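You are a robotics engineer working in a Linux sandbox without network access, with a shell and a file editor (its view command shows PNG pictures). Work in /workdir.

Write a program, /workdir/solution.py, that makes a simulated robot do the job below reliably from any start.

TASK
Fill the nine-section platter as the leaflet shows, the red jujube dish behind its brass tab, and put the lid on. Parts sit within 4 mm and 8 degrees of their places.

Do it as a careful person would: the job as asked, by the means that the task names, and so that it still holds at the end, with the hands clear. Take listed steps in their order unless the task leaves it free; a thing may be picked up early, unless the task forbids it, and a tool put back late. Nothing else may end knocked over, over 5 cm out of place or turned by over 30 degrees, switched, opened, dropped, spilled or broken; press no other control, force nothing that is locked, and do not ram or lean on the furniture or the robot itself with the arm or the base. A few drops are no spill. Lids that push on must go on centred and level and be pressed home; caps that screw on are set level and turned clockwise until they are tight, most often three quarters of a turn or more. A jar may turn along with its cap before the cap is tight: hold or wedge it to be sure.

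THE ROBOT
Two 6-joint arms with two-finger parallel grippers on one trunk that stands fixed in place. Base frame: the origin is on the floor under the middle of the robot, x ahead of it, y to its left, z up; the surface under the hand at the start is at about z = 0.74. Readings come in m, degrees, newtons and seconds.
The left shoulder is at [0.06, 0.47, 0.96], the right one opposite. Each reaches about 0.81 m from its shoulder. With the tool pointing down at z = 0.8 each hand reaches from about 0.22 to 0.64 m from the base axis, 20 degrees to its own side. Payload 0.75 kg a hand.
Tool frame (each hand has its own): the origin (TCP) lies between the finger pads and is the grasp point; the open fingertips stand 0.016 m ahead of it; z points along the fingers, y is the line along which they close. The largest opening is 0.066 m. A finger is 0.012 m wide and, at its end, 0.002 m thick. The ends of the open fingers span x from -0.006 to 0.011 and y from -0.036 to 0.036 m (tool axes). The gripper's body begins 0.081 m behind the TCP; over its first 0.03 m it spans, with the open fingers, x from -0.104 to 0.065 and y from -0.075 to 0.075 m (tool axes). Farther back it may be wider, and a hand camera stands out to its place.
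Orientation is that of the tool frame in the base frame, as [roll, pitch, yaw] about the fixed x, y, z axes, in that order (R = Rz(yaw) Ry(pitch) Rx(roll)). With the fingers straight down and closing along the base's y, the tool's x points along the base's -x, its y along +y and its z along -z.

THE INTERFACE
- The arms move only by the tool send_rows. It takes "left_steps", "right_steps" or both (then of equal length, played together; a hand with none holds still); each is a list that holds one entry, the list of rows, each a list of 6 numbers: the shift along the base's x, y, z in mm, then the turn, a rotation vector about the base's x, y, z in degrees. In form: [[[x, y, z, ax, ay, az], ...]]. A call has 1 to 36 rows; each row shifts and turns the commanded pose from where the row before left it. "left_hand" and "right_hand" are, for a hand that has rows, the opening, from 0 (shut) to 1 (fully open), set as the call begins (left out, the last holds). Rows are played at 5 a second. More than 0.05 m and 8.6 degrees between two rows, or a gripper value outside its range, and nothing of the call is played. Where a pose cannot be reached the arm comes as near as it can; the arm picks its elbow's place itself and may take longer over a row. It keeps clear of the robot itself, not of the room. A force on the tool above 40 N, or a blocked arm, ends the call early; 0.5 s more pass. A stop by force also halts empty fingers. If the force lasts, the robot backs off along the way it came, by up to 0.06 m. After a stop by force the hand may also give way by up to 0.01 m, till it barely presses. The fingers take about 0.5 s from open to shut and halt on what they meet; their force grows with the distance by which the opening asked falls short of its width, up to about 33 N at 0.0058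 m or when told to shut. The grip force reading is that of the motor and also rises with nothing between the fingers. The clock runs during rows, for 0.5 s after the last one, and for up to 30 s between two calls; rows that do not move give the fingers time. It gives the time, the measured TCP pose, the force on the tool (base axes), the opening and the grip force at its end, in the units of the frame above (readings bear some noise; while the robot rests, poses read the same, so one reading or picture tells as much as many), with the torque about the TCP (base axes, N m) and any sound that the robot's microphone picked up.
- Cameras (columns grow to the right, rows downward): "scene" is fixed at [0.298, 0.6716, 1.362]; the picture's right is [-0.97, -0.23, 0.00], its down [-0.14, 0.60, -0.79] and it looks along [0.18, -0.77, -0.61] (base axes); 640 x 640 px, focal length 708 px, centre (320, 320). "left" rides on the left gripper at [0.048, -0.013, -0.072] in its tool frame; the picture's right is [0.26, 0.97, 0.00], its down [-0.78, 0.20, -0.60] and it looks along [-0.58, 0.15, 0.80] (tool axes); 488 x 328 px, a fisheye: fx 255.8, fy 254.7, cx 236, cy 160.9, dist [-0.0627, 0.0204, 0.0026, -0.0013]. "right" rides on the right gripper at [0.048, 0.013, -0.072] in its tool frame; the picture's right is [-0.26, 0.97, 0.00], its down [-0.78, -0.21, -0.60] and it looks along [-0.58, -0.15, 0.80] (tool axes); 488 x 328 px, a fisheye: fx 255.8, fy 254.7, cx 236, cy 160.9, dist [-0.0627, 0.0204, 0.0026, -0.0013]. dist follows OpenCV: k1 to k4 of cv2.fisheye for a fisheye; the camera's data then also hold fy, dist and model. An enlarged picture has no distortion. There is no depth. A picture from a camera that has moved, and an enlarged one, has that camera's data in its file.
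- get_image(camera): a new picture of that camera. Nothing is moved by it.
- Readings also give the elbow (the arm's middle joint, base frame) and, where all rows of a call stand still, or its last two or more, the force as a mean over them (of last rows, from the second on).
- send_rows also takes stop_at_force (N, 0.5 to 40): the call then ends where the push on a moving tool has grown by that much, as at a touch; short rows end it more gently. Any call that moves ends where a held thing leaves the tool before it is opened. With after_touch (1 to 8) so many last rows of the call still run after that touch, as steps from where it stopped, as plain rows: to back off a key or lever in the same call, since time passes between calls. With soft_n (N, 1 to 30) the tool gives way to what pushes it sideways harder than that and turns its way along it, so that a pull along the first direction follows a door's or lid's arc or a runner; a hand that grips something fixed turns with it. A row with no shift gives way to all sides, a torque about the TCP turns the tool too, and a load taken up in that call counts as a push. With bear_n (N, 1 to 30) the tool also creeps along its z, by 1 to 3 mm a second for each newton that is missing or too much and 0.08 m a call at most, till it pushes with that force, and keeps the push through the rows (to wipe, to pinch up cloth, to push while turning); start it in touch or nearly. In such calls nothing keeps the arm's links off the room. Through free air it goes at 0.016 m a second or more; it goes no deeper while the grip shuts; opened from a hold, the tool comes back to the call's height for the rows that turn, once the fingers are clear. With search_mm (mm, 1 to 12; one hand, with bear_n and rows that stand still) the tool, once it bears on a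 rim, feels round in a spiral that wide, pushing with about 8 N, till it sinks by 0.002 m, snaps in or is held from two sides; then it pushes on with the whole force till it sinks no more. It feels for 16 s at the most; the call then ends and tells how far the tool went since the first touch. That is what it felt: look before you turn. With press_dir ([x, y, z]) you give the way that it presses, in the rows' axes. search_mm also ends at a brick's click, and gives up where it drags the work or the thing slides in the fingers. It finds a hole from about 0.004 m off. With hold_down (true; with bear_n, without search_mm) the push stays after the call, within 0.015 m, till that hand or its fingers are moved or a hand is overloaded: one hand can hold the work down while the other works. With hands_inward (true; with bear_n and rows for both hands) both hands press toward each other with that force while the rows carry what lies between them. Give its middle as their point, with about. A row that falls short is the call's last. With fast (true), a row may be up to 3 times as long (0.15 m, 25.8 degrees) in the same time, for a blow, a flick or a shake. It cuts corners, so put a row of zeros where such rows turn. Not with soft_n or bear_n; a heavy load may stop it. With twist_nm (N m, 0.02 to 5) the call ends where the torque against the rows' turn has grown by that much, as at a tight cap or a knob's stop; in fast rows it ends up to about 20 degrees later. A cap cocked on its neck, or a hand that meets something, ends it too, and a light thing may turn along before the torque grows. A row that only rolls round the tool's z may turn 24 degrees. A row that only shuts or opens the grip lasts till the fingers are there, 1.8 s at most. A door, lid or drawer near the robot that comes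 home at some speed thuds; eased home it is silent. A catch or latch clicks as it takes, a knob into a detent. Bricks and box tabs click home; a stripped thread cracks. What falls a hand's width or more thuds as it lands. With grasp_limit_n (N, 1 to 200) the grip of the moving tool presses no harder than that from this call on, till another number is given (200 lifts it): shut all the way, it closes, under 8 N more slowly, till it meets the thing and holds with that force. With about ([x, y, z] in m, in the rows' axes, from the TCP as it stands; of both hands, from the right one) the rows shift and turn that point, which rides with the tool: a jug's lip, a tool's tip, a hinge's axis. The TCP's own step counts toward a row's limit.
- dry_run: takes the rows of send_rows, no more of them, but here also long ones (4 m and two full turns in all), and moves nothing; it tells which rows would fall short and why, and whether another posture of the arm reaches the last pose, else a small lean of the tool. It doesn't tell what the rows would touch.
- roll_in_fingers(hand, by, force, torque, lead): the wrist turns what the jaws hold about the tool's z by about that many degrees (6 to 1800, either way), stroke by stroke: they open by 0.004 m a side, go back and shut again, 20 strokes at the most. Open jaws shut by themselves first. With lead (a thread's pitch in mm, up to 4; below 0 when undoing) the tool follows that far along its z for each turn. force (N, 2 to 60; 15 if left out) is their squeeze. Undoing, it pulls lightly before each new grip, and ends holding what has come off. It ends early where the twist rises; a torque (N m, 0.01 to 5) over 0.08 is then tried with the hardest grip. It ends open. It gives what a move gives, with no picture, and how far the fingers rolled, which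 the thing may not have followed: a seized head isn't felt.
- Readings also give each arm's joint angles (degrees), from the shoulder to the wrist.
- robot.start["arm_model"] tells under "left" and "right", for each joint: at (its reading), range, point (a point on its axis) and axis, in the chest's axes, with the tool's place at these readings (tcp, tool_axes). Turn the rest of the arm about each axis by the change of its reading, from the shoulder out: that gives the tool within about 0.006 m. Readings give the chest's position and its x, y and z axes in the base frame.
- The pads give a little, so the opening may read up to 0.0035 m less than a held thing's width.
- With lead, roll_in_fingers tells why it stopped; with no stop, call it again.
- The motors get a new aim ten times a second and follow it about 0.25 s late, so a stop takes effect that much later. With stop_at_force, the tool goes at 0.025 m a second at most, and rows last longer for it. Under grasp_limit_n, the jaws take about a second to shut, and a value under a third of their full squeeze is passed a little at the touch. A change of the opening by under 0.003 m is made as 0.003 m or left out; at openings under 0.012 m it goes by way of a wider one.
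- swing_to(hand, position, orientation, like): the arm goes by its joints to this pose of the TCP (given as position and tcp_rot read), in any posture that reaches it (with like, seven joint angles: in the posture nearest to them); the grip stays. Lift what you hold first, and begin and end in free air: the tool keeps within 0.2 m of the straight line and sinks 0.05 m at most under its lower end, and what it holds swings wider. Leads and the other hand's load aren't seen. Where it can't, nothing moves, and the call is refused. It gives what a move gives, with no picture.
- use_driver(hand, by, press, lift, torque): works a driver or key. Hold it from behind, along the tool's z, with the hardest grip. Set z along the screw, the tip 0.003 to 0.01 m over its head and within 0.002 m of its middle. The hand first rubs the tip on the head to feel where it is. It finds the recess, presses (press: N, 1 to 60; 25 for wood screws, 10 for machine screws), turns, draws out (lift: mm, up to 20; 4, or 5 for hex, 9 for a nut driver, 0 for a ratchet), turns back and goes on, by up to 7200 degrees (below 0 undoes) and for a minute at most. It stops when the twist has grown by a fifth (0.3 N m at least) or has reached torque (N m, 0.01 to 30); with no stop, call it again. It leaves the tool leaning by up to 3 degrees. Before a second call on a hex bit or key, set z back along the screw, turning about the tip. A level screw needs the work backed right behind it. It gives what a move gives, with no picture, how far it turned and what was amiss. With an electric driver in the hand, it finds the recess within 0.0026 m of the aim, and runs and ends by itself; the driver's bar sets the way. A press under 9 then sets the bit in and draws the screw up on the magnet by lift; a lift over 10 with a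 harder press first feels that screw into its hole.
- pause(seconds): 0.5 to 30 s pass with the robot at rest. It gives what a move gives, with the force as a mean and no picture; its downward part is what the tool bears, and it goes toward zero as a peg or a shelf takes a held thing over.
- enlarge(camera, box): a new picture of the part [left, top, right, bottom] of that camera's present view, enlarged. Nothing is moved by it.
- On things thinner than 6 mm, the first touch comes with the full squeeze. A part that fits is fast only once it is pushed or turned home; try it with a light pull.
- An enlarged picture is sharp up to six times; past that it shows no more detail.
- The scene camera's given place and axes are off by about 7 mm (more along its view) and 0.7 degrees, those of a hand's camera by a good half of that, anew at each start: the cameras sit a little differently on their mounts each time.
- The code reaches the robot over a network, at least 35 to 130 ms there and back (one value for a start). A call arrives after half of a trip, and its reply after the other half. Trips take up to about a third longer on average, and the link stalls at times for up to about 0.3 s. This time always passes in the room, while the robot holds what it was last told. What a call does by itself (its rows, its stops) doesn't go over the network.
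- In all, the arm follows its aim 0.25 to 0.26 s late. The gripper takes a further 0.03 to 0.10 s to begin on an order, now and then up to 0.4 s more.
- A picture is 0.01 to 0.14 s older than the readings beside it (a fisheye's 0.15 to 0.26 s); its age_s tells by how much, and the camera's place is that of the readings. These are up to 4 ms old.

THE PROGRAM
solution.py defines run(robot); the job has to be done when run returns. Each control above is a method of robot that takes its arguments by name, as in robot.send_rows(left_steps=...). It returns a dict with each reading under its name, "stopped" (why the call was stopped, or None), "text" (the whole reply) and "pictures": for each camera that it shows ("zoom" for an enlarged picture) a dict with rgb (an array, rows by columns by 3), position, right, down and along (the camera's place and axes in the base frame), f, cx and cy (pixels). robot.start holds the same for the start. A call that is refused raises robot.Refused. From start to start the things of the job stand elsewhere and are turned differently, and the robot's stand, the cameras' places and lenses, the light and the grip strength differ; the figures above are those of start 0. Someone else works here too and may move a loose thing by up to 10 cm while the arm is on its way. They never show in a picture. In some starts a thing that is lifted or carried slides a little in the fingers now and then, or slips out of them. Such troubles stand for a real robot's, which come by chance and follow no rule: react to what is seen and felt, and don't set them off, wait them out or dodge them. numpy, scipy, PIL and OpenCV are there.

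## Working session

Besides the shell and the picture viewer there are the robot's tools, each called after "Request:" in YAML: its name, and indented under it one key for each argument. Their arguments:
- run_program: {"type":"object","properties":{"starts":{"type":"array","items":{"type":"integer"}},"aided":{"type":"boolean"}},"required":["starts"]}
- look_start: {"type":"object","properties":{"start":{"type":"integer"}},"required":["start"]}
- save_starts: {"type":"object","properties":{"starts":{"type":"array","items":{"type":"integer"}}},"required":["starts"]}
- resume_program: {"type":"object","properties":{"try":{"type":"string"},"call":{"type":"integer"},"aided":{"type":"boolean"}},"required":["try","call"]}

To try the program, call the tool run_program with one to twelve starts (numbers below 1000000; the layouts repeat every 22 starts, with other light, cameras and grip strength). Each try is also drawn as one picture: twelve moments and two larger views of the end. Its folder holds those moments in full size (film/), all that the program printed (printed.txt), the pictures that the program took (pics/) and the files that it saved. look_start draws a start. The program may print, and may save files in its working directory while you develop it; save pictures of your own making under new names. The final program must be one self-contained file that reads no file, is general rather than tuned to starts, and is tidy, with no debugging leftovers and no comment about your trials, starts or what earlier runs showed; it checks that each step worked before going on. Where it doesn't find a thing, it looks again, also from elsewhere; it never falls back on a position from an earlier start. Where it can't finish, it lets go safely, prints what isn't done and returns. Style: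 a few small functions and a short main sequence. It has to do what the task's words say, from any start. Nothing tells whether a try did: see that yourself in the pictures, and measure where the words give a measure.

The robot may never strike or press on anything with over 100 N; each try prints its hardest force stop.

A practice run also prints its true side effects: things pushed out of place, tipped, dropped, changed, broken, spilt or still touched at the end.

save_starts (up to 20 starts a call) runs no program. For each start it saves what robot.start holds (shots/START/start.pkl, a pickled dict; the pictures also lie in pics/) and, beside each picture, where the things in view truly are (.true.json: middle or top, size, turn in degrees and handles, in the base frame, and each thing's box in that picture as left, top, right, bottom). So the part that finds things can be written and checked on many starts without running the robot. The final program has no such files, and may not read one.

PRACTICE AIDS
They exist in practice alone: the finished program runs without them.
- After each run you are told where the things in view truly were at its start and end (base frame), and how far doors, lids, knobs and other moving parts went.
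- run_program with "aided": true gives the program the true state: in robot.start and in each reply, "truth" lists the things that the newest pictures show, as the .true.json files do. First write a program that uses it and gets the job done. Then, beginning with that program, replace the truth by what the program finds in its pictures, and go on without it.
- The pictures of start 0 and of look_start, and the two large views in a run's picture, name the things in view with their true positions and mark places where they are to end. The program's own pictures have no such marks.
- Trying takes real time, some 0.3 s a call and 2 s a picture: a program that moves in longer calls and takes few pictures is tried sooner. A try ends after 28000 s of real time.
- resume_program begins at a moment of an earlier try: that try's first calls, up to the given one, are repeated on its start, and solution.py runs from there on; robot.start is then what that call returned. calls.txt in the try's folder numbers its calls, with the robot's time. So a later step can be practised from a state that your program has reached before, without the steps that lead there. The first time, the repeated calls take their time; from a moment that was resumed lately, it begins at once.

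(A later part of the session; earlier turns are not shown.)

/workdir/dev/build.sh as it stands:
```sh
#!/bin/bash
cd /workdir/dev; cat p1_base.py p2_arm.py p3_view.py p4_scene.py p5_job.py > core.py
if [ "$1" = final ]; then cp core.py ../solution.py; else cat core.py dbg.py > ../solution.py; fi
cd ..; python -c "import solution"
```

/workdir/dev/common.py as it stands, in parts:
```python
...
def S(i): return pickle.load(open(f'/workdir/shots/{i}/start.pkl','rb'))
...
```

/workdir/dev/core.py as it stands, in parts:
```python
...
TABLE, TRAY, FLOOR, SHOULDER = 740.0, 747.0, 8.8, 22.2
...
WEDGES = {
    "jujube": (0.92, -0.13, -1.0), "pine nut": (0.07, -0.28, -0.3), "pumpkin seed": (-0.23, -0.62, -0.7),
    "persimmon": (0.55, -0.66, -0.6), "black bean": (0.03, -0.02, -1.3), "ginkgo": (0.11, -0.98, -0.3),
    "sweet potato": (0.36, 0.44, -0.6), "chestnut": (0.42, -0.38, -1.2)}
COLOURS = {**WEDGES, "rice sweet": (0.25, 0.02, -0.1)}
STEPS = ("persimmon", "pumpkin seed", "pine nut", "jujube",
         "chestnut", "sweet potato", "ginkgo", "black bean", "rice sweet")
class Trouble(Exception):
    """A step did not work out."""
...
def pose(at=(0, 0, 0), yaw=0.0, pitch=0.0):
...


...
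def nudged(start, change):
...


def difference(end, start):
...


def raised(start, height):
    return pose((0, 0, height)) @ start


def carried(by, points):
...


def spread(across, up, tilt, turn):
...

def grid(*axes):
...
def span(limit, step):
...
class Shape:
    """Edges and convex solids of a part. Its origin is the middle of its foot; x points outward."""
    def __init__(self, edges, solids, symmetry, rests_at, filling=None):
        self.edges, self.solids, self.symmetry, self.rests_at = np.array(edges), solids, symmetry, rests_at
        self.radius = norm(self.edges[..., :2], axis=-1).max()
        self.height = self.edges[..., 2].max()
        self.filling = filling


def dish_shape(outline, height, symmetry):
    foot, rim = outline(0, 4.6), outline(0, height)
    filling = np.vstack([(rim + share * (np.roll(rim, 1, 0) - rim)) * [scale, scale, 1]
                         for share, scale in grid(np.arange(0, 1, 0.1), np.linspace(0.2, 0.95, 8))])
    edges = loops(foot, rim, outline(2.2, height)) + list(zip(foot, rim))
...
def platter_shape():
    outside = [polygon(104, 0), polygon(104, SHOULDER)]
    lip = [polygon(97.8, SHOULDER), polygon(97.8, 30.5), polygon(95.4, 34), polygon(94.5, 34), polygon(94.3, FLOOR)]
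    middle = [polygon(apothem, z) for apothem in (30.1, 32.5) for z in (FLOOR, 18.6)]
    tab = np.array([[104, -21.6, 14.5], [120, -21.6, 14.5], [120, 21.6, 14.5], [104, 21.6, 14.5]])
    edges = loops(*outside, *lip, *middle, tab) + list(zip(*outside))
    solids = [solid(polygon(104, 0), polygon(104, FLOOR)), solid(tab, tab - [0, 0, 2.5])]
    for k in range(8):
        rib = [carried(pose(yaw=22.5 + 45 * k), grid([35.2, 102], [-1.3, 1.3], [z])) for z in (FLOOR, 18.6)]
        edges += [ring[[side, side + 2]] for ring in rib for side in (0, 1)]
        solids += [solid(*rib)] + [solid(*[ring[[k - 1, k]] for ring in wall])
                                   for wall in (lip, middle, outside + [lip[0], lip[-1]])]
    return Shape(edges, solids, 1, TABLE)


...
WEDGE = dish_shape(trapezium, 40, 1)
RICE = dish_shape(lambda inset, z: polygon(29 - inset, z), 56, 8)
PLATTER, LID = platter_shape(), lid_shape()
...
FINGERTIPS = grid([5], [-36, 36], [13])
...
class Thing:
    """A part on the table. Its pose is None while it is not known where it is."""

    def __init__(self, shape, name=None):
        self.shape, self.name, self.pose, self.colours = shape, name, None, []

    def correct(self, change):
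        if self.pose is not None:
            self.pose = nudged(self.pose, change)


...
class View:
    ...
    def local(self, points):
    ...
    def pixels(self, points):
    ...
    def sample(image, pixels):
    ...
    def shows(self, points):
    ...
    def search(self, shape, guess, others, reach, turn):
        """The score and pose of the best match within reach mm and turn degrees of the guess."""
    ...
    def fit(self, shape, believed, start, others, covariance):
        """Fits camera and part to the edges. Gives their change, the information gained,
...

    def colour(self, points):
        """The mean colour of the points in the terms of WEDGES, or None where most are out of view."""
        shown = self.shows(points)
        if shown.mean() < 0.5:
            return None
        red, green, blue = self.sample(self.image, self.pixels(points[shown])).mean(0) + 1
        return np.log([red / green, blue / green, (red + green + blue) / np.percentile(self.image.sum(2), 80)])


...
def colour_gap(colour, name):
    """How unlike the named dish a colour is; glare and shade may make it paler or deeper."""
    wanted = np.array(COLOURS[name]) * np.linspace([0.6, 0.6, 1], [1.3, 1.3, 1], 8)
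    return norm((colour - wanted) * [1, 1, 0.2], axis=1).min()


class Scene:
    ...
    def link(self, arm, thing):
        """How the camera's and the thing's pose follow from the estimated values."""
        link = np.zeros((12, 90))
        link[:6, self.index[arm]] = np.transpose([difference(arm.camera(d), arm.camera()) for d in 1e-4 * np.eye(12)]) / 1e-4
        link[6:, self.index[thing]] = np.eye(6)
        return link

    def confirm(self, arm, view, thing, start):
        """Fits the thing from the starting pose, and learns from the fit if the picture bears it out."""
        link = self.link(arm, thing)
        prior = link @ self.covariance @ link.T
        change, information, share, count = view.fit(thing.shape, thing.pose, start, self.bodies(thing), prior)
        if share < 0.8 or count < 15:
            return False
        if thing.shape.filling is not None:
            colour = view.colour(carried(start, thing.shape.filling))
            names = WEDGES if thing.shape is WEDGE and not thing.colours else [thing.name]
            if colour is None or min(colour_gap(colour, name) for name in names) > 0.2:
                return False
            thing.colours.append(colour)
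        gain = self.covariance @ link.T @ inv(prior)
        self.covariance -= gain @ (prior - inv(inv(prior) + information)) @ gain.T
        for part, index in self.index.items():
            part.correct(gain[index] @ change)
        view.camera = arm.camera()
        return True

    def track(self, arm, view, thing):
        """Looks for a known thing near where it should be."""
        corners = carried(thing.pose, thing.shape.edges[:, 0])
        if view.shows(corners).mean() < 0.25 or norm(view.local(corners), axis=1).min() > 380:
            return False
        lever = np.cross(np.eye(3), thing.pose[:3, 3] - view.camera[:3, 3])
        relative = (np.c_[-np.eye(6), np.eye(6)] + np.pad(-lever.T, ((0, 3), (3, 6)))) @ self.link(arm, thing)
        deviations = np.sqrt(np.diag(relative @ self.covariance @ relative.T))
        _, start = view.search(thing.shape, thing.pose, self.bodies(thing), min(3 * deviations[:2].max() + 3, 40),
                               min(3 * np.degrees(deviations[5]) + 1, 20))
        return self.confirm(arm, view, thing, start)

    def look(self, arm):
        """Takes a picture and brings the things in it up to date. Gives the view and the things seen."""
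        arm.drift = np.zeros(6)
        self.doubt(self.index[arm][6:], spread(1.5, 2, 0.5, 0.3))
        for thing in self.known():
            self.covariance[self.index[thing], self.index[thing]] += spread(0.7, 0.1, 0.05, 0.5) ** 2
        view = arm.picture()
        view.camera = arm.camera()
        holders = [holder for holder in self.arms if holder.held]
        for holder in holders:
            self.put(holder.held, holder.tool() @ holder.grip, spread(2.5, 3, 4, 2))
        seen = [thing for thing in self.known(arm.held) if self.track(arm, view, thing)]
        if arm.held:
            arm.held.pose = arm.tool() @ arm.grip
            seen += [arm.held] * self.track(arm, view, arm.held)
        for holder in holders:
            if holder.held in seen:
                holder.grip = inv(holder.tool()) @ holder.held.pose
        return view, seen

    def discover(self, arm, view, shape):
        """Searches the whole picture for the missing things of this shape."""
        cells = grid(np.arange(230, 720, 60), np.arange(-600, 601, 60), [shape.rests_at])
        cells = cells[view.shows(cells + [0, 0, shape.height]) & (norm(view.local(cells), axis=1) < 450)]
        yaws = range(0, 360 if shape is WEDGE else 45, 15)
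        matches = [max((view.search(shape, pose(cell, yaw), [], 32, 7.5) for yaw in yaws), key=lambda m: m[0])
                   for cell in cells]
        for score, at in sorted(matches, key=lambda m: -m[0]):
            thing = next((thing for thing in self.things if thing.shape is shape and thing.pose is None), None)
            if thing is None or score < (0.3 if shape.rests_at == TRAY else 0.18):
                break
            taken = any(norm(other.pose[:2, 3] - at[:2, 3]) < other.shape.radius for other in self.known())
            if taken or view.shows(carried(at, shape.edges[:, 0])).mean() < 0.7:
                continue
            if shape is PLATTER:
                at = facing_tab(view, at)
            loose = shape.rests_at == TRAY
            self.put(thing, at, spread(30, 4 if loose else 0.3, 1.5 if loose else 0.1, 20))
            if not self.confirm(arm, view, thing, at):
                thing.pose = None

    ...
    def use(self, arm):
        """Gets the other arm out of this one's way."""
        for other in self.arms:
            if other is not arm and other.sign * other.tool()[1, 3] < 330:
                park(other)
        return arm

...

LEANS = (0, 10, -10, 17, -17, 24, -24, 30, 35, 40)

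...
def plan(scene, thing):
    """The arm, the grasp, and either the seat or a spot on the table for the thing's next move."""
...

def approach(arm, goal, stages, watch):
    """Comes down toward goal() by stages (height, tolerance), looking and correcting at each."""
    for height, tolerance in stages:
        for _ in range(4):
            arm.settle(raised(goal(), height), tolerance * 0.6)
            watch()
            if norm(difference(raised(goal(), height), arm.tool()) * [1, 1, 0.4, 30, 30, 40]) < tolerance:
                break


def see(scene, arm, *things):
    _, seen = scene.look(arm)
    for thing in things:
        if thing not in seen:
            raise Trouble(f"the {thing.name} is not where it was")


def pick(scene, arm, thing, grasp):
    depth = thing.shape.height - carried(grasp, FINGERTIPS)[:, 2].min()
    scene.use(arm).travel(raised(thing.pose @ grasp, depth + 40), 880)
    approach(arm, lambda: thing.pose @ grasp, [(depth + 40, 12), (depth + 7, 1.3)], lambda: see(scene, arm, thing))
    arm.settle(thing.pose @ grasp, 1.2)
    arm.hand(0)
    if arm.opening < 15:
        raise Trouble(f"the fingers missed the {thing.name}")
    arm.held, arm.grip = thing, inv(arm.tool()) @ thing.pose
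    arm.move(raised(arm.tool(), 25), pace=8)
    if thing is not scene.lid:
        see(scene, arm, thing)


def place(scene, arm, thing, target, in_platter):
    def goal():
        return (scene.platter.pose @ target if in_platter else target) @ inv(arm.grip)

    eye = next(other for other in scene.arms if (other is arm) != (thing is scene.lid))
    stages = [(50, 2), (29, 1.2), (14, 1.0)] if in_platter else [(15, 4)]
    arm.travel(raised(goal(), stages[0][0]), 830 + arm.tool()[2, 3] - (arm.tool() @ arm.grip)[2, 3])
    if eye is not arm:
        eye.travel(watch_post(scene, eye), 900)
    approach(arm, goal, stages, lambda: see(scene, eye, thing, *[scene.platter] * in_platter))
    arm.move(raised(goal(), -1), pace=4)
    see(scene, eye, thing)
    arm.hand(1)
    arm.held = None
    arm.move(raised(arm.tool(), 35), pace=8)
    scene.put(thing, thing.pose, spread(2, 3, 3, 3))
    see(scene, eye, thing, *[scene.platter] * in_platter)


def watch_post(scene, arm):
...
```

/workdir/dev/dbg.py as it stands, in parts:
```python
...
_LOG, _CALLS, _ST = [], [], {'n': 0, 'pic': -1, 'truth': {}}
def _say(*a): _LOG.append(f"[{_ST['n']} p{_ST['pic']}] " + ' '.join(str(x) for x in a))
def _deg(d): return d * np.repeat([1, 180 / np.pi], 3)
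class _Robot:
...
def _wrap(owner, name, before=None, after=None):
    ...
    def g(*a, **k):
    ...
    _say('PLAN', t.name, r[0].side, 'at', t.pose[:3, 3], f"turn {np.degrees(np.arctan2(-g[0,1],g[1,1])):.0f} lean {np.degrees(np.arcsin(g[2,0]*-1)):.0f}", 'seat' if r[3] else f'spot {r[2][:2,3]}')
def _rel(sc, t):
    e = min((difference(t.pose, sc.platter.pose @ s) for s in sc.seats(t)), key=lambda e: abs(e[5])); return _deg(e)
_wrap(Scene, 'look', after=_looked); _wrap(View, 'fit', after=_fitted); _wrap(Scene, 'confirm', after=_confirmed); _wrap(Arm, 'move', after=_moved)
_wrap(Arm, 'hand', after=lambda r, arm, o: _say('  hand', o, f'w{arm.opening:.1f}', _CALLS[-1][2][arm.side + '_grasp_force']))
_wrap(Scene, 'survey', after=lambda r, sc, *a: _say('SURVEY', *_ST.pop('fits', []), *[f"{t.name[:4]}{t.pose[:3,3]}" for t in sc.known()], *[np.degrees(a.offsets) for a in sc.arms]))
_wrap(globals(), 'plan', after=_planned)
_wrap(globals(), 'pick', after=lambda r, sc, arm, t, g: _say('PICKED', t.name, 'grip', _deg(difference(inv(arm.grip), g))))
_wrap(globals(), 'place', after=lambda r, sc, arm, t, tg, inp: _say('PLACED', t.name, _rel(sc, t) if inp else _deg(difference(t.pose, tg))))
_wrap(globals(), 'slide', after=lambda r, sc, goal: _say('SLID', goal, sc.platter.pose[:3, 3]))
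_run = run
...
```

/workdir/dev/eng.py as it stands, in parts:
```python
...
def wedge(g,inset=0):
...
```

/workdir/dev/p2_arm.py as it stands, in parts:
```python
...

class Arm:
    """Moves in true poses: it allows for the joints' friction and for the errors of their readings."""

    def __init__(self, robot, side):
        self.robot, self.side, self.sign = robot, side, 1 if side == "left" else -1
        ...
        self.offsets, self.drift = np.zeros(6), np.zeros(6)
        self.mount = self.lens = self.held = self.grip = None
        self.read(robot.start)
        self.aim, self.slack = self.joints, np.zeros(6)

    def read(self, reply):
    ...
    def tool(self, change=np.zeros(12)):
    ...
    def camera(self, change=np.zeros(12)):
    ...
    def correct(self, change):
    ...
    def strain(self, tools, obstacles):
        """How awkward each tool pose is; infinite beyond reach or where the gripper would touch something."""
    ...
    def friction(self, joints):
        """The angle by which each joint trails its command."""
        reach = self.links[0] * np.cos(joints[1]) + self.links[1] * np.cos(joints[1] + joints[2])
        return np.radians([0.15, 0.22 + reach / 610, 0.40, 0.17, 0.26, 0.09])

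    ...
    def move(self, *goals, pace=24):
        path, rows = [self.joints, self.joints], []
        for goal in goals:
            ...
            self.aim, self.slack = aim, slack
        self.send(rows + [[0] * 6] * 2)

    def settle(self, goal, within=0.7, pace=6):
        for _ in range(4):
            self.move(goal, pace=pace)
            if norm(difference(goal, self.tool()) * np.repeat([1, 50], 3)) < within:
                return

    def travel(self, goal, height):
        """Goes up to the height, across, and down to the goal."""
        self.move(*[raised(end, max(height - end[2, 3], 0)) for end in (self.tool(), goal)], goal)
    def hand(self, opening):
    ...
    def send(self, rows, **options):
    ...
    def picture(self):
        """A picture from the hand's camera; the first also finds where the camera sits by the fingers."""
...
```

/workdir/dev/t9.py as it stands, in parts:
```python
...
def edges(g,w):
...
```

```bash
cd /workdir/dev; mkdir -p old; cp p?_*.py old/; python - <<'E'
import re
def sub(f,a,b):
    s=open(f).read(); assert s.count(a)==1,(f,a,s.count(a)); open(f,'w').write(s.replace(a,b))
# ---- base
sub('p1_base.py','''        self.filling = filling
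''','''        self.filling = filling

    def joined(self, part, at):
        """This shape with a part fixed to it."""
        solids = self.solids + [planes @ inv(at) for planes in part.solids]
        return Shape(np.vstack([self.edges, carried(at, part.edges)]), solids, 1, self.rests_at)
''')
sub('p1_base.py','return Shape(edges, solids, 1, TABLE)','return Shape(edges, solids, 8, TABLE)')
sub('p1_base.py','''def raised(start, height):''','''def misfit(goal, tool):
    """How far the tool is off its goal, with little weight on the height."""
    return norm(difference(goal, tool) * [1, 1, 0.4, 25, 25, 35])


def raised(start, height):''')
sub('p1_base.py','''    """A part on the table. Its pose is None while it is not known where it is."""

    def __init__(self, shape, name=None):
        self.shape, self.name, self.pose, self.colours = shape, name, None, []
''','''    """A part on the table. Its pose is None while it is not known where it is."""

    def __init__(self, shape, name):
        self.shape, self.name, self.colours = shape, name, []
        self.pose = self.last_pose = None

    def lose(self):
        self.pose, self.last_pose, self.colours = None, self.pose, []
''')
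# ---- arm
sub('p2_arm.py','''        self.mount = self.lens = self.held = self.grip = None
        self.read(robot.start)
        self.aim, self.slack = self.joints, np.zeros(6)
''','''        self.mount = self.lens = self.held = self.grip = self.taken_at = None
        self.read(robot.start)
        self.aim, self.rest, self.slack = self.joints, self.joints, np.zeros(6)
''')
sub('p2_arm.py','''        return np.radians([0.15, 0.22 + reach / 610, 0.40, 0.17, 0.26, 0.09])''',
'''        return np.radians([np.interp(reach, (250, 550), ends) for ends in FRICTION])''')
sub('p2_arm.py','''class Arm:''','''# Degrees by which each joint trails its command, with the wrist 250 mm and 550 mm from the shoulder.
FRICTION = ((0.1, 0.13), (0.8, 1.35), (0.5, 0.25), (0.3, 0.12), (0.4, 0.15), (0.05, 0.12))


class Arm:''')
sub('p2_arm.py','''        """The angle by which each joint trails its command."""
''','')
sub('p2_arm.py','''        path, rows = [self.joints, self.joints], []''','''        path, rows = [self.rest, self.rest], []''')
sub('p2_arm.py','''        self.send(rows + [[0] * 6] * 2)

    def settle(self, goal, within=0.7, pace=6):
        for _ in range(4):
            self.move(goal, pace=pace)
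            if norm(difference(goal, self.tool()) * np.repeat([1, 50], 3)) < within:
                return
''','''        self.send(rows + [[0] * 6] * 2)
        trust = 0.6 if np.ptp(path, axis=0).max() < np.radians(5) else 1  # a short move's miss is partly scatter
        self.rest = path[-1] + trust * (self.joints - path[-1])

    def settle(self, goal, within):
        for _ in range(5):
            if misfit(goal, self.tool()) < within:
                return
            self.move(goal, pace=6)
''')
sub('p2_arm.py','''                self.aim, self.slack = self.joints, np.zeros(6)
''','''                self.aim, self.rest, self.slack = self.joints, self.joints, np.zeros(6)
''')
E
cat > p4_scene.py <<'E'
# ---------------------------------------------------------------- what is where

OUTLOOKS = [(520, -60), (460, -330), (600, -330), (460, 210), (600, 210), (500, 60), (330, -100),
            (330, 200), (330, -400), (600, -150), (600, 380), (480, 400), (520, -500)]


def colour_gap(colour, name):
    """How unlike the named dish a colour is; glare and shade may make it paler or deeper."""
    wanted = np.array(COLOURS[name]) * np.linspace([0.6, 0.6, 1], [1.3, 1.3, 1], 8)
    return norm((colour - wanted) * [1, 1, 0.2], axis=1).min()


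def facing_tab(view, platter, at):
    """Turns a platter's pose so that x points to the tab, which has a white flower behind it."""
    def brightness(turned):
        points = carried(turned, grid(span(12, 3) + 66, span(12, 3), [FLOOR]))
        points = points[view.shows(points)]
        return view.sample(view.image, view.pixels(points))[:, 1].mean() if len(points) else 0

    def likeness(turned):
        return turned[:3, 0] @ platter.last_pose[:3, 0]

    return max((at @ pose(yaw=45 * k) for k in range(8)), key=brightness if platter.shape is PLATTER else likeness)


def park(arm):
    arm.travel(pose((300, 400 * arm.sign, 960), -20 * arm.sign, 180), 900)


class Scene:
    """The loose parts' poses and the arms' errors, estimated together by a Kalman filter."""

    def __init__(self, robot):
        self.arms = [Arm(robot, side) for side in ("right", "left")]
        self.platter, self.lid, self.home = Thing(PLATTER, "platter"), Thing(LID, "lid"), None
        self.things = [self.platter, self.lid, Thing(RICE, "rice sweet")] + [Thing(WEDGE, name) for name in WEDGES]
        self.index = dict(zip(self.arms + self.things, np.split(np.arange(90), [12, *range(24, 90, 6)])))
        self.covariance = np.zeros((90, 90))
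        for arm in self.arms:
            self.doubt(self.index[arm][:6], np.radians([1, 1.2, 1.8, 2, 2.5, 4]))

    def named(self, name):
        return next((thing for thing in self.things if thing.name == name), None)

    def known(self, but=None):
        return [thing for thing in self.things if thing.pose is not None and thing is not but]

    def missing(self):
        return [thing for thing in self.things if thing.pose is None]

    def bodies(self, but=None):
        return [(thing.shape, thing.pose) for thing in self.known(but)]

    def doubt(self, index, deviations):
        self.covariance[index], self.covariance[:, index] = 0, 0
        self.covariance[index, index] = deviations ** 2

    def put(self, thing, at, deviations):
        thing.pose = at
        self.doubt(self.index[thing], deviations)

    def link(self, arm, thing):
        """How the camera's and the thing's pose follow from the estimated values."""
        link = np.zeros((12, 90))
        link[:6, self.index[arm]] = np.transpose([difference(arm.camera(d), arm.camera()) for d in 1e-4 * np.eye(12)]) / 1e-4
        link[6:, self.index[thing]] = np.eye(6)
        return link

    def confirm(self, arm, view, thing, start):
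        """Fits the thing from the starting pose, and learns from the fit if the picture bears it out."""
        link = self.link(arm, thing)
        prior = link @ self.covariance @ link.T
        change, information, share, count = view.fit(thing.shape, thing.pose, start, self.bodies(thing), prior)
        if share < 0.8 or count < 15:
            return False
        gain = self.covariance @ link.T @ inv(prior)
        self.covariance -= gain @ (prior - inv(inv(prior) + information)) @ gain.T
        for part, index in self.index.items():
            part.correct(gain[index] @ change)
        view.camera = arm.camera()
        thing.colours += view.colours(thing.shape, thing.pose)
        return True

    def track(self, arm, view, thing):
        """Looks for a known thing near where it should be."""
        corners = carried(thing.pose, thing.shape.edges[:, 0])
        if view.shows(corners).mean() < 0.25 or norm(view.local(corners), axis=1).min() > 380:
            return False
        lever = np.cross(np.eye(3), thing.pose[:3, 3] - view.camera[:3, 3])
        relative = (np.c_[-np.eye(6), np.eye(6)] + np.pad(-lever.T, ((0, 3), (3, 6)))) @ self.link(arm, thing)
        deviations = np.sqrt(np.diag(relative @ self.covariance @ relative.T))
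        _, start = view.search(thing.shape, thing.pose, self.bodies(thing), min(3 * deviations[:2].max() + 3, 40),
                               min(3 * np.degrees(deviations[5]) + 1, 20))
        return self.confirm(arm, view, thing, start)

    def look(self, arm):
        """Takes a picture and brings the things in it up to date. Gives the view and the things seen."""
        arm.drift = np.zeros(6)
        self.doubt(self.index[arm][6:], spread(1.5, 2, 0.5, 0.3))
        for thing in self.known():
            self.covariance[self.index[thing], self.index[thing]] += spread(0.7, 0.1, 0.05, 0.5) ** 2
        view = arm.picture()
        view.camera = arm.camera()
        holders = [holder for holder in self.arms if holder.held]
        for holder in holders:
            self.put(holder.held, holder.tool() @ holder.grip, spread(2.5, 3, 4, 2))
        seen = [thing for thing in self.known(arm.held) if self.track(arm, view, thing)]
        if arm.held:
            arm.held.pose = arm.tool() @ arm.grip
            seen += [arm.held] * self.track(arm, view, arm.held)
        for holder in holders:
            if holder.held in seen:
                holder.grip = inv(holder.tool()) @ holder.held.pose
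        return view, seen

    def discover(self, arm, view, shape):
        """Searches the whole picture for the missing things of this shape."""
        cells = grid(np.arange(230, 720, 60), np.arange(-600, 601, 60), [shape.rests_at])
        cells = cells[view.shows(cells + [0, 0, shape.height]) & (norm(view.local(cells), axis=1) < 450)]
        yaws = range(0, 360 // shape.symmetry, 15)
        matches = [max((view.search(shape, pose(cell, yaw), [], 32, 7.5) for yaw in yaws), key=lambda m: m[0])
                   for cell in cells]
        dish = shape.filling is not None
        names = [thing.name for thing in self.things if thing.shape is shape]
        for score, at in sorted(matches, key=lambda m: -m[0]):
            thing = next((thing for thing in self.missing() if thing.shape is shape), None)
            if thing is None or score < (0.3 if dish else 0.18):
                break
            taken = any(norm(other.pose[:2, 3] - at[:2, 3]) < other.shape.radius for other in self.known())
            if taken or view.shows(carried(at, shape.edges[:, 0])).mean() < 0.7:
                continue
            if dish and not any(colour_gap(colour, name) < 0.2 for colour in view.colours(shape, at) for name in names):
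                continue
            if thing is self.platter:
                at = facing_tab(view, thing, at)
            self.put(thing, at, spread(30, 4, 1.5, 20) if dish else spread(30, 0.3, 0.1, 20))
            if not self.confirm(arm, view, thing, at):
                thing.pose = None

    def name_wedges(self):
        wedges = sorted((thing for thing in self.things if thing.shape is WEDGE), key=lambda wedge: not wedge.colours)
        names = [wedge.name for wedge in wedges]
        gaps = [[colour_gap(np.median(wedge.colours, 0), name) if wedge.colours else 0 for name in names] for wedge in wedges]
        for row, column in zip(*linear_sum_assignment(np.reshape(gaps, (len(names), len(names))))):
            wedges[row].name = names[column]

    def survey(self):
        """Looks over the table until every thing is found, first where a lost one was seen last."""
        places = [thing.last_pose[:2, 3] for thing in self.missing() if thing.last_pose is not None][:1]
        places += sorted(OUTLOOKS, key=lambda place: norm(np.subtract(place, (places + OUTLOOKS)[0])))
        for x, y in places:
            if not self.missing():
                return
            arm = self.use(self.arms[int(y > 0)])
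            arm.travel(pose((min(x, 600) - 65, y, 990), 0, 165), 900)
            view, _ = self.look(arm)
            for shape in dict.fromkeys(thing.shape for thing in self.missing()):
                if shape is self.platter.shape or self.platter.pose is not None:
                    self.discover(arm, view, shape)
            self.name_wedges()
        if self.missing():
            raise Trouble(f"the {self.missing()[0].name} is nowhere to be seen")

    def use(self, arm):
        """Gets the other arm out of this one's way."""
        for other in self.arms:
            if other is not arm and other.sign * other.tool()[1, 3] < 330:
                park(other)
        return arm

    def seats(self, thing):
        """The poses on the platter in which the thing is in its place."""
        if thing.shape is WEDGE:
            return [pose(yaw=45 * list(WEDGES).index(thing.name)) @ pose((63.3, 0, FLOOR))]
        return [pose((0, 0, SHOULDER if thing is self.lid else FLOOR), 45 * k) for k in range(8)]

    def seating(self, thing):
        """The thing's nearest seat, and how it is off that seat."""
        at = inv(self.platter.pose) @ thing.pose
        return min(((seat, difference(at, seat)) for seat in self.seats(thing)), key=lambda pair: abs(pair[1][5]))

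    def seated(self, thing):
        _, off = self.seating(thing)
        return norm(off[:2]) < 3.6 and abs(off[2]) + thing.shape.radius * norm(off[3:5]) < 6 and abs(off[5]) < 0.12

    def attach(self, thing):
        """Makes a seated thing a part of the platter."""
        seat, off = self.seating(thing)
        self.platter.shape = self.platter.shape.joined(thing.shape, nudged(seat, off * [0.6, 0.6, 0, 0, 0, 0.6]))
        self.things.remove(thing)


E
python - <<'E'
s=open('p3_view.py').read(); i=s.index('    def colour(self, points):')
s=s[:i]+'''    def colours(self, shape, at):
        """A list with a dish's colour in the terms of WEDGES; empty unless most of the dish is in view."""
        points = carried(at, shape.filling) if shape.filling is not None else []
        shown = self.shows(points)
        if shown.sum() <= len(points) / 2:
            return []
        red, green, blue = self.sample(self.image, self.pixels(points[shown])).mean(0) + 1
        return [np.log([red / green, blue / green, (red + green + blue) / np.percentile(self.image.sum(2), 80)])]


'''
open('p3_view.py','w').write(s)
s=open('p5_job.py').read(); i=s.index('def approach(')
s=s[:i]+'''def see(scene, arm, *things):
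    """Makes sure by the arm's camera that the things are where they should be."""
    for _ in range(2):
        _, seen = scene.look(arm)
        unseen = [thing for thing in things if thing not in seen]
        if not unseen:
            return
    if all(holder.held is not unseen[0] for holder in scene.arms):
        unseen[0].lose()
    raise Trouble(f"the {unseen[0].name} is not where it should be")


def hover(arm, goal, height, within, watch):
    """Brings the hand to the height over goal(), looking and correcting until it is close enough."""
    for _ in range(4):
        arm.settle(raised(goal(), height), 0.8 * within)
        watch()
        if misfit(raised(goal(), height), arm.tool()) < within:
            return


def pick(scene, arm, thing, grasp):
    depth = thing.shape.height - carried(grasp, FINGERTIPS)[:, 2].min()
    scene.use(arm).travel(raised(thing.pose @ grasp, depth + 40), 880)
    for height, within in ((depth + 40, 12), (depth + 7, 1.8)):
        hover(arm, lambda: thing.pose @ grasp, height, within, lambda: see(scene, arm, thing))
    arm.settle(thing.pose @ grasp, 1.5)
    if abs(difference(thing.pose @ grasp, arm.tool())[2]) > 2:
        arm.move(thing.pose @ grasp, pace=6)
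    arm.hand(0)
    if arm.opening < 15:
        raise Trouble(f"the fingers missed the {thing.name}")
    arm.held, arm.grip, arm.taken_at = thing, inv(arm.tool()) @ thing.pose, thing.pose
    arm.move(raised(arm.tool(), 25), pace=8)
    if thing is not scene.lid:
        see(scene, arm, thing)


def carry(arm, goal):
    arm.travel(goal, 830 + arm.tool()[2, 3] - (arm.tool() @ arm.grip)[2, 3])


def release(scene, arm):
    thing, arm.held = arm.held, None
    scene.put(thing, arm.tool() @ arm.grip, spread(2, 3, 3, 3))
    arm.hand(1)
    arm.move(raised(arm.tool(), 35), pace=8)


def set_down(scene, arm, at):
    goal = at @ inv(arm.grip)
    carry(arm, raised(goal, 15))
    arm.settle(raised(goal, 15), 4)
    arm.move(raised(goal, -2), pace=4)
    release(scene, arm)


def seat(scene, arm, thing, target):
    """Lowers the held thing into its place. The lid blinds its hand's camera, so the other one watches."""
    def goal():
        return scene.platter.pose @ target @ inv(arm.grip)

    def watch():
        see(scene, eye, thing, scene.platter)

    eye = next(other for other in scene.arms if (other is arm) != (thing is scene.lid))
    carry(arm, raised(goal(), 50))
    if eye is not arm:
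        eye.travel(pose(scene.platter.pose[:3, 3] + [0, 240 * eye.sign, 130], -90 * eye.sign, 145), 900)
    hover(arm, goal, 50, 2.5, watch)
    hover(arm, goal, 29, 1.6, watch)
    for _ in range(4):
        hover(arm, goal, 14, 1.4, watch)
        arm.move(raised(goal(), -2), pace=4)
        watch()
        if scene.seated(thing):
            release(scene, arm)
            return watch()
    raise Trouble(f"the {thing.name} does not go in")


def slide(scene, goal):
    """Draws the empty platter nearer by its wall, or pushes the covered one away, with two fingertips."""
    platter = scene.platter
    face = min((platter.pose @ pose(yaw=45 * k) for k in range(8)), key=lambda at: at[0, 0])
    shift = np.r_[goal - platter.pose[:2, 3], 0]
    pull = shift[0] < 0
    tips = (76, 0, 19) if pull else (128, 0, 50)
    starts = np.array([face @ pose(tips, 180, 180 - lean) @ pose((-5, 0, -13.3)) for lean in (5, 10, 15, 20, 25, 30)])
    ends = pose(shift + [-14 if pull else 22, 0, 0]) @ starts
    costs = np.array([arm.strain(starts, []) + arm.strain(ends, []) for arm in scene.arms])
    which, k = np.unravel_index(costs.argmin(), costs.shape)
    arm, hold = scene.use(scene.arms[which]), inv(platter.pose) @ starts[k]
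    arm.travel(raised(starts[k], 60), 880)
    see(scene, arm, platter)
    if scene.home is None:
        scene.home = platter.pose[:2, 3]
    arm.hand(0.65)
    arm.settle(platter.pose @ hold, 3)
    arm.move(ends[k], pace=8)
    clear = pose((15 if pull else -15, 0, 0)) @ arm.tool()
    arm.move(clear, raised(clear, 70))
    arm.hand(1)
    scene.put(platter, pose(shift) @ platter.pose, spread(7, 0.3, 0.1, 4))
    see(scene, arm, platter)


# ---------------------------------------------------------------- the job
# Each step makes one move toward its end, and gives True once it finds that end reached.

def draw_near(scene):
    x, y = scene.platter.pose[:2, 3]
    return x < WORK_X + 25 or slide(scene, (WORK_X, y))


def install(scene, name):
    thing = scene.named(name)
    if scene.seated(thing):
        scene.attach(thing)
        return True
    arm, grasp, target, in_platter = plan(scene, thing)
    pick(scene, arm, thing, grasp)
    if in_platter:
        seat(scene, arm, thing, target)
    else:
        set_down(scene, arm, target)
        see(scene, arm, thing)


def push_back(scene):
    return scene.home is None or norm(scene.home - scene.platter.pose[:2, 3]) < 25 or slide(scene, scene.home)


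def let_go(scene):
    """Puts back what a hand still holds, and lifts the open hands clear."""
    for arm in scene.arms:
        try:
            if arm.held:
                arm.hand(0)
                if arm.opening > 15:
                    set_down(scene, arm, arm.taken_at)
        except Trouble as trouble:
            print(f"While putting it back: {trouble}.")
        if arm.held:
            scene.put(arm.held, arm.tool() @ arm.grip, spread(30, 30, 20, 20))
            arm.held.lose()
            arm.held = None
        arm.hand(1)
        arm.move(raised(arm.tool(), max(880 - arm.tool()[2, 3], 0)), pace=12)


def persist(step, scene, *details):
    """Repeats a step until it is done, clearing up after each mishap."""
    for _ in range(8):
        try:
            scene.survey()
            if step(scene, *details):
                return
        except Trouble as trouble:
            print(f"Trying again: {trouble}.")
            let_go(scene)
    raise Trouble("too many tries")


def run(robot):
    scene = Scene(robot)
    try:
        for arm in scene.arms:
            arm.travel(pose((270, 300 * arm.sign, 860), -80 * arm.sign, 190), 860)
            arm.picture()
        persist(draw_near, scene)
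        for name in STEPS + ("lid",):
            persist(install, scene, name)
        persist(push_back, scene)
    except Trouble as trouble:
        print(f"Given up: {trouble}. Not in place:", ", ".join(thing.name for thing in scene.things))
    for arm in scene.arms:
        park(arm)
'''
s=s.replace('LEANS = (0,','WORK_X = 360\nLEANS = (0,')
open('p5_job.py','w').write(s)
s=open('dbg.py').read()
s=s.replace("""def _rel(sc, t):
    e = min((difference(t.pose, sc.platter.pose @ s) for s in sc.seats(t)), key=lambda e: abs(e[5])); return _deg(e)
""","""def _rel(sc, t): return _deg(sc.seating(t)[1])
""")
s=s.replace("""_wrap(globals(), 'place', after=lambda r, sc, arm, t, tg, inp: _say('PLACED', t.name, _rel(sc, t) if inp else _deg(difference(t.pose, tg))))
""","""_wrap(globals(), 'seat', after=lambda r, sc, arm, t, tg: _say('PLACED', t.name, _rel(sc, t)))
_wrap(Scene, 'seated', after=lambda r, sc, t: None if norm(_rel(sc, t)[:2]) > 30 else _say('  seated', r, _rel(sc, t)))
def print(*a, _p=print): _say('PRINT', *a); _p(*a)
""")
s=s.replace("""_wrap(Scene, 'survey', after=lambda r, sc, *a: _say('SURVEY', *_ST.pop('fits', []), *[f"{t.name[:4]}{t.pose[:3,3]}" for t in sc.known()], *[np.degrees(a.offsets) for a in sc.arms]))
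""","""_wrap(Scene, 'discover', after=lambda r, sc, a, v, sh: _say('discover', *_ST.pop('fits', []), 'missing', len(sc.missing())))
_wrap(Scene, 'survey', before=lambda sc: _ST.update(m=sc.missing()), after=lambda r, sc: _ST['m'] and _say('SURVEY', *[f"{t.name[:4]}{t.pose[:3,3]}" for t in _ST['m']], *[np.degrees(a.offsets) for a in sc.arms]))
""")
open('dbg.py','w').write(s)
E
cat > t17.py <<'E'
from common import S,truth,pickle
import eng,time
from core import *
np.set_printoptions(precision=1,suppress=True,linewidth=170)
class R:
    def __init__(s,i): s.start=S(i)
    def enlarge(s,**k): return {'pictures':{'zoom':s.p}}
for i in (3,):
    log,mv,tr=pickle.load(open(f'../runs/005_start{i}/log.pkl','rb')); rb=R(i); sc=Scene(rb); A={a.side:a for a in sc.arms}
    for t,h,p,r,_ in sorted(log,key=lambda l:(l[0]!='cal1.0',l[0]!='survey',l[1]=='left')):
        if h=='scene' or t in('cal0.0','cal0.5'): continue
        a=A[h]; a.read(r); rb.p=p; t0=time.time()
        if t=='cal1.0': a.picture(); continue
        v,seen=sc.look(a); t1=time.time()
        for sh in dict.fromkeys(x.shape for x in sc.missing()): sc.discover(a,v,sh)
        sc.name_wedges()
    print([x.name for x in sc.known()])
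    sc.platter.pose[0,3]=360
    for n in STEPS+('lid',):
        x=sc.named(n)
        if x.pose is None: continue
        t0=time.time(); a,g,tg,inp=plan(sc,x); print(n,a.side,np.degrees(np.arcsin(-g[2,0])).round(),inp,tg[:3,3],round(time.time()-t0,1)); x.pose=sc.platter.pose@sc.seats(x)[0]; assert sc.seated(x); sc.attach(x)
E
./build.sh; python t17.py
```

```text
['platter', 'lid', 'rice sweet', 'pine nut', 'persimmon', 'sweet potato', 'black bean', 'chestnut', 'jujube', 'pumpkin seed', 'ginkgo']
persimmon right 0.0 True [-44.8  44.8   8.8] 0.2
pumpkin seed left 0.0 False [235.  90. 740.] 0.2
pine nut right 0.0 True [44.8 44.8  8.8] 0.1
jujube left 10.0 True [63.3  0.   8.8] 0.1
chestnut left 0.0 True [ 44.8 -44.8   8.8] 0.1
sweet potato right -10.0 False [ 315. -240.  740.] 0.1
ginkgo left 10.0 True [-44.8 -44.8   8.8] 0.1
black bean left -17.0 False [235.  90. 740.] 0.1
rice sweet left -24.0 True [0.  0.  8.8] 0.1
lid right 0.0 True [ 0.   0.  22.2] 0.0
```

Request:
run_program:
  starts: [0,1,2]
  aided: true

```text
start 0: the program ran to its end; ended at 666 s after 349 calls; force stops 0; side effects: none; picture: runs/008_start0/film.png
truly, at the start (base frame, m): eight-sided platter middle [0.534, -0.045, 0.757], turned -87.0 degrees; jujube dish middle [0.525, 0.16, 0.767], turned -87.0 degrees; pine nut dish middle [0.539, -0.239, 0.767], turned -96.0 degrees; pumpkin seed dish middle [0.431, 0.27, 0.767], turned -88.0 degrees; persimmon dish middle [0.445, -0.235, 0.767], turned -89.0 degrees; black bean dish middle [0.619, 0.27, 0.767], turned -94.0 degrees; ginkgo dish middle [0.437, 0.14, 0.767], turned 100.0 degrees; sweet potato dish middle [0.633, -0.243, 0.767], turned -89.0 degrees; chestnut dish middle [0.525, 0.27, 0.767],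 turned -94.0 degrees; rice sweet dish middle [0.608, 0.149, 0.775], turned 152.0 degrees; platter lid middle [0.52, -0.425, 0.779], turned -90.0 degrees; slim dish tray middle [0.539, -0.239, 0.745], turned -92.0 degrees; wide dish tray middle [0.525, 0.215, 0.745], turned -90.0 degrees
truly, at the end (base frame, m): eight-sided platter middle [0.518, -0.029, 0.757], turned -86.0 degrees; jujube dish middle [0.462, -0.032, 0.769], turned -86.0 degrees; pine nut dish middle [0.484, -0.077, 0.769], turned -41.0 degrees; pumpkin seed dish middle [0.53, -0.092, 0.769], turned 4.0 degrees; persimmon dish middle [0.574, -0.07, 0.769], turned 49.0 degrees; black bean dish middle [0.589, -0.024, 0.769], turned 94.0 degrees; ginkgo dish middle [0.567, 0.019, 0.769], turned 139.0 degrees; chestnut dish middle [0.478, 0.014, 0.769], turned -131.0 degrees; rice sweet dish middle [0.525, -0.028, 0.777], turned 139.0 degrees; platter lid middle [0.527, -0.029, 0.801], turned 94.0 degrees; wide dish tray middle [0.525, 0.215, 0.745], turned -90.0 degrees; slim dish tray middle [0.539, -0.239, 0.745], turned -92.0 degrees
calls 349 pics 109 cpu 65

start 1: the program ran to its end; ended at 660 s after 333 calls; force stops 0; side effects: none; picture: runs/008_start1/film.png
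truly, at the start (base frame, m): eight-sided platter middle [0.533, -0.035, 0.757], turned -95.0 degrees; jujube dish middle [0.525, 0.16, 0.767], turned -87.0 degrees; pine nut dish middle [0.525, -0.23, 0.767], turned -94.0 degrees; pumpkin seed dish middle [0.431, 0.27, 0.767], turned -88.0 degrees; persimmon dish middle [0.431, -0.23, 0.767], turned -87.0 degrees; black bean dish middle [0.619, 0.27, 0.767], turned -94.0 degrees; ginkgo dish middle [0.431, 0.16, 0.767], turned -88.0 degrees; sweet potato dish middle [0.619, -0.23, 0.767], turned -87.0 degrees; chestnut dish middle [0.525, 0.27, 0.767], turned -94.0 degrees; rice sweet dish middle [0.619, 0.16, 0.775], turned -88.0 degrees; platter lid middle [0.528, -0.412, 0.779], turned -87.0 degrees; slim dish tray middle [0.525, -0.23, 0.745], turned -90.0 degrees; wide dish tray middle [0.525, 0.215, 0.745], turned -90.0 degrees
truly, at the end (base frame, m): eight-sided platter middle [0.517, -0.014, 0.757], turned -94.0 degrees; jujube dish middle [0.461, -0.01, 0.769], turned -93.0 degrees; pine nut dish middle [0.477, -0.056, 0.769], turned -49.0 degrees; pumpkin seed dish middle [0.521, -0.078, 0.769], turned -4.0 degrees; persimmon dish middle [0.566, -0.062, 0.769], turned 41.0 degrees; black bean dish middle [0.587, -0.019, 0.769], turned 86.0 degrees; ginkgo dish middle [0.571, 0.028, 0.769], turned 131.0 degrees; rice sweet dish middle [0.524, -0.015, 0.777], turned -139.0 degrees; platter lid middle [0.526, -0.015, 0.801], turned 86.0 degrees; wide dish tray middle [0.525, 0.215, 0.745], turned -90.0 degrees; slim dish tray middle [0.525, -0.23, 0.745], turned -90.0 degrees
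calls 333 pics 106 cpu 63

start 2: the program ran to its end; ended at 1038 s after 502 calls; force stops 0; side effects: none; picture: runs/008_start2/film.png
truly, at the start (base frame, m): eight-sided platter middle [0.523, -0.088, 0.757], turned -90.0 degrees; jujube dish middle [0.516, 0.105, 0.767], turned -89.0 degrees; pine nut dish middle [0.51, -0.273, 0.767], turned -93.0 degrees; pumpkin seed dish middle [0.426, 0.219, 0.767], turned -90.0 degrees; persimmon dish middle [0.416, -0.274, 0.767], turned -86.0 degrees; black bean dish middle [0.614, 0.212, 0.767], turned -96.0 degrees; ginkgo dish middle [0.422, 0.109, 0.767], turned -90.0 degrees; sweet potato dish middle [0.604, -0.271, 0.767], turned -86.0 degrees; chestnut dish middle [0.52, 0.215, 0.767], turned -96.0 degrees; rice sweet dish middle [0.61, 0.102, 0.775], turned -90.0 degrees; platter lid middle [0.516, -0.467, 0.779], turned -92.0 degrees; wide dish tray middle [0.518, 0.16, 0.745], turned -92.0 degrees; slim dish tray middle [0.51, -0.273, 0.745], turned -89.0 degrees
truly, at the end (base frame, m): eight-sided platter middle [0.355, -0.079, 0.757], turned -82.0 degrees; jujube dish middle [0.299, -0.087, 0.769], turned -82.0 degrees; pine nut dish middle [0.325, -0.128, 0.769], turned -38.0 degrees; pumpkin seed dish middle [0.37, -0.14, 0.769], turned 8.0 degrees; persimmon dish middle [0.413, -0.117, 0.769], turned 52.0 degrees; black bean dish middle [0.233, 0.063, 0.76], turned 121.0 degrees; ginkgo dish middle [0.4, -0.027, 0.769], turned 142.0 degrees; sweet potato dish middle [0.355, -0.014, 0.769], turned -172.0 degrees; chestnut dish middle [0.311, -0.04, 0.776], turned -128.0 degrees; rice sweet dish middle [0.61, 0.102, 0.775], turned -90.0 degrees; platter lid middle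 [0.516, -0.467, 0.779], turned -92.0 degrees; wide dish tray middle [0.518, 0.16, 0.745], turned -92.0 degrees
Trying again: the persimmon is not where it should be.
Trying again: the pumpkin seed is not where it should be.
Trying again: the fingers missed the black bean.
Trying again: the black bean is not where it should be.
Trying again: the black bean is not where it should be.
Trying again: the black bean is not where it should be.
Trying again: the black bean is not where it should be.
Trying again: the black bean is not where it should be.
Trying again: the black bean is not where it should be.
Given up: too many tries. Not in place: platter, lid, rice sweet, black bean
calls 502 pics 121 cpu 76
```

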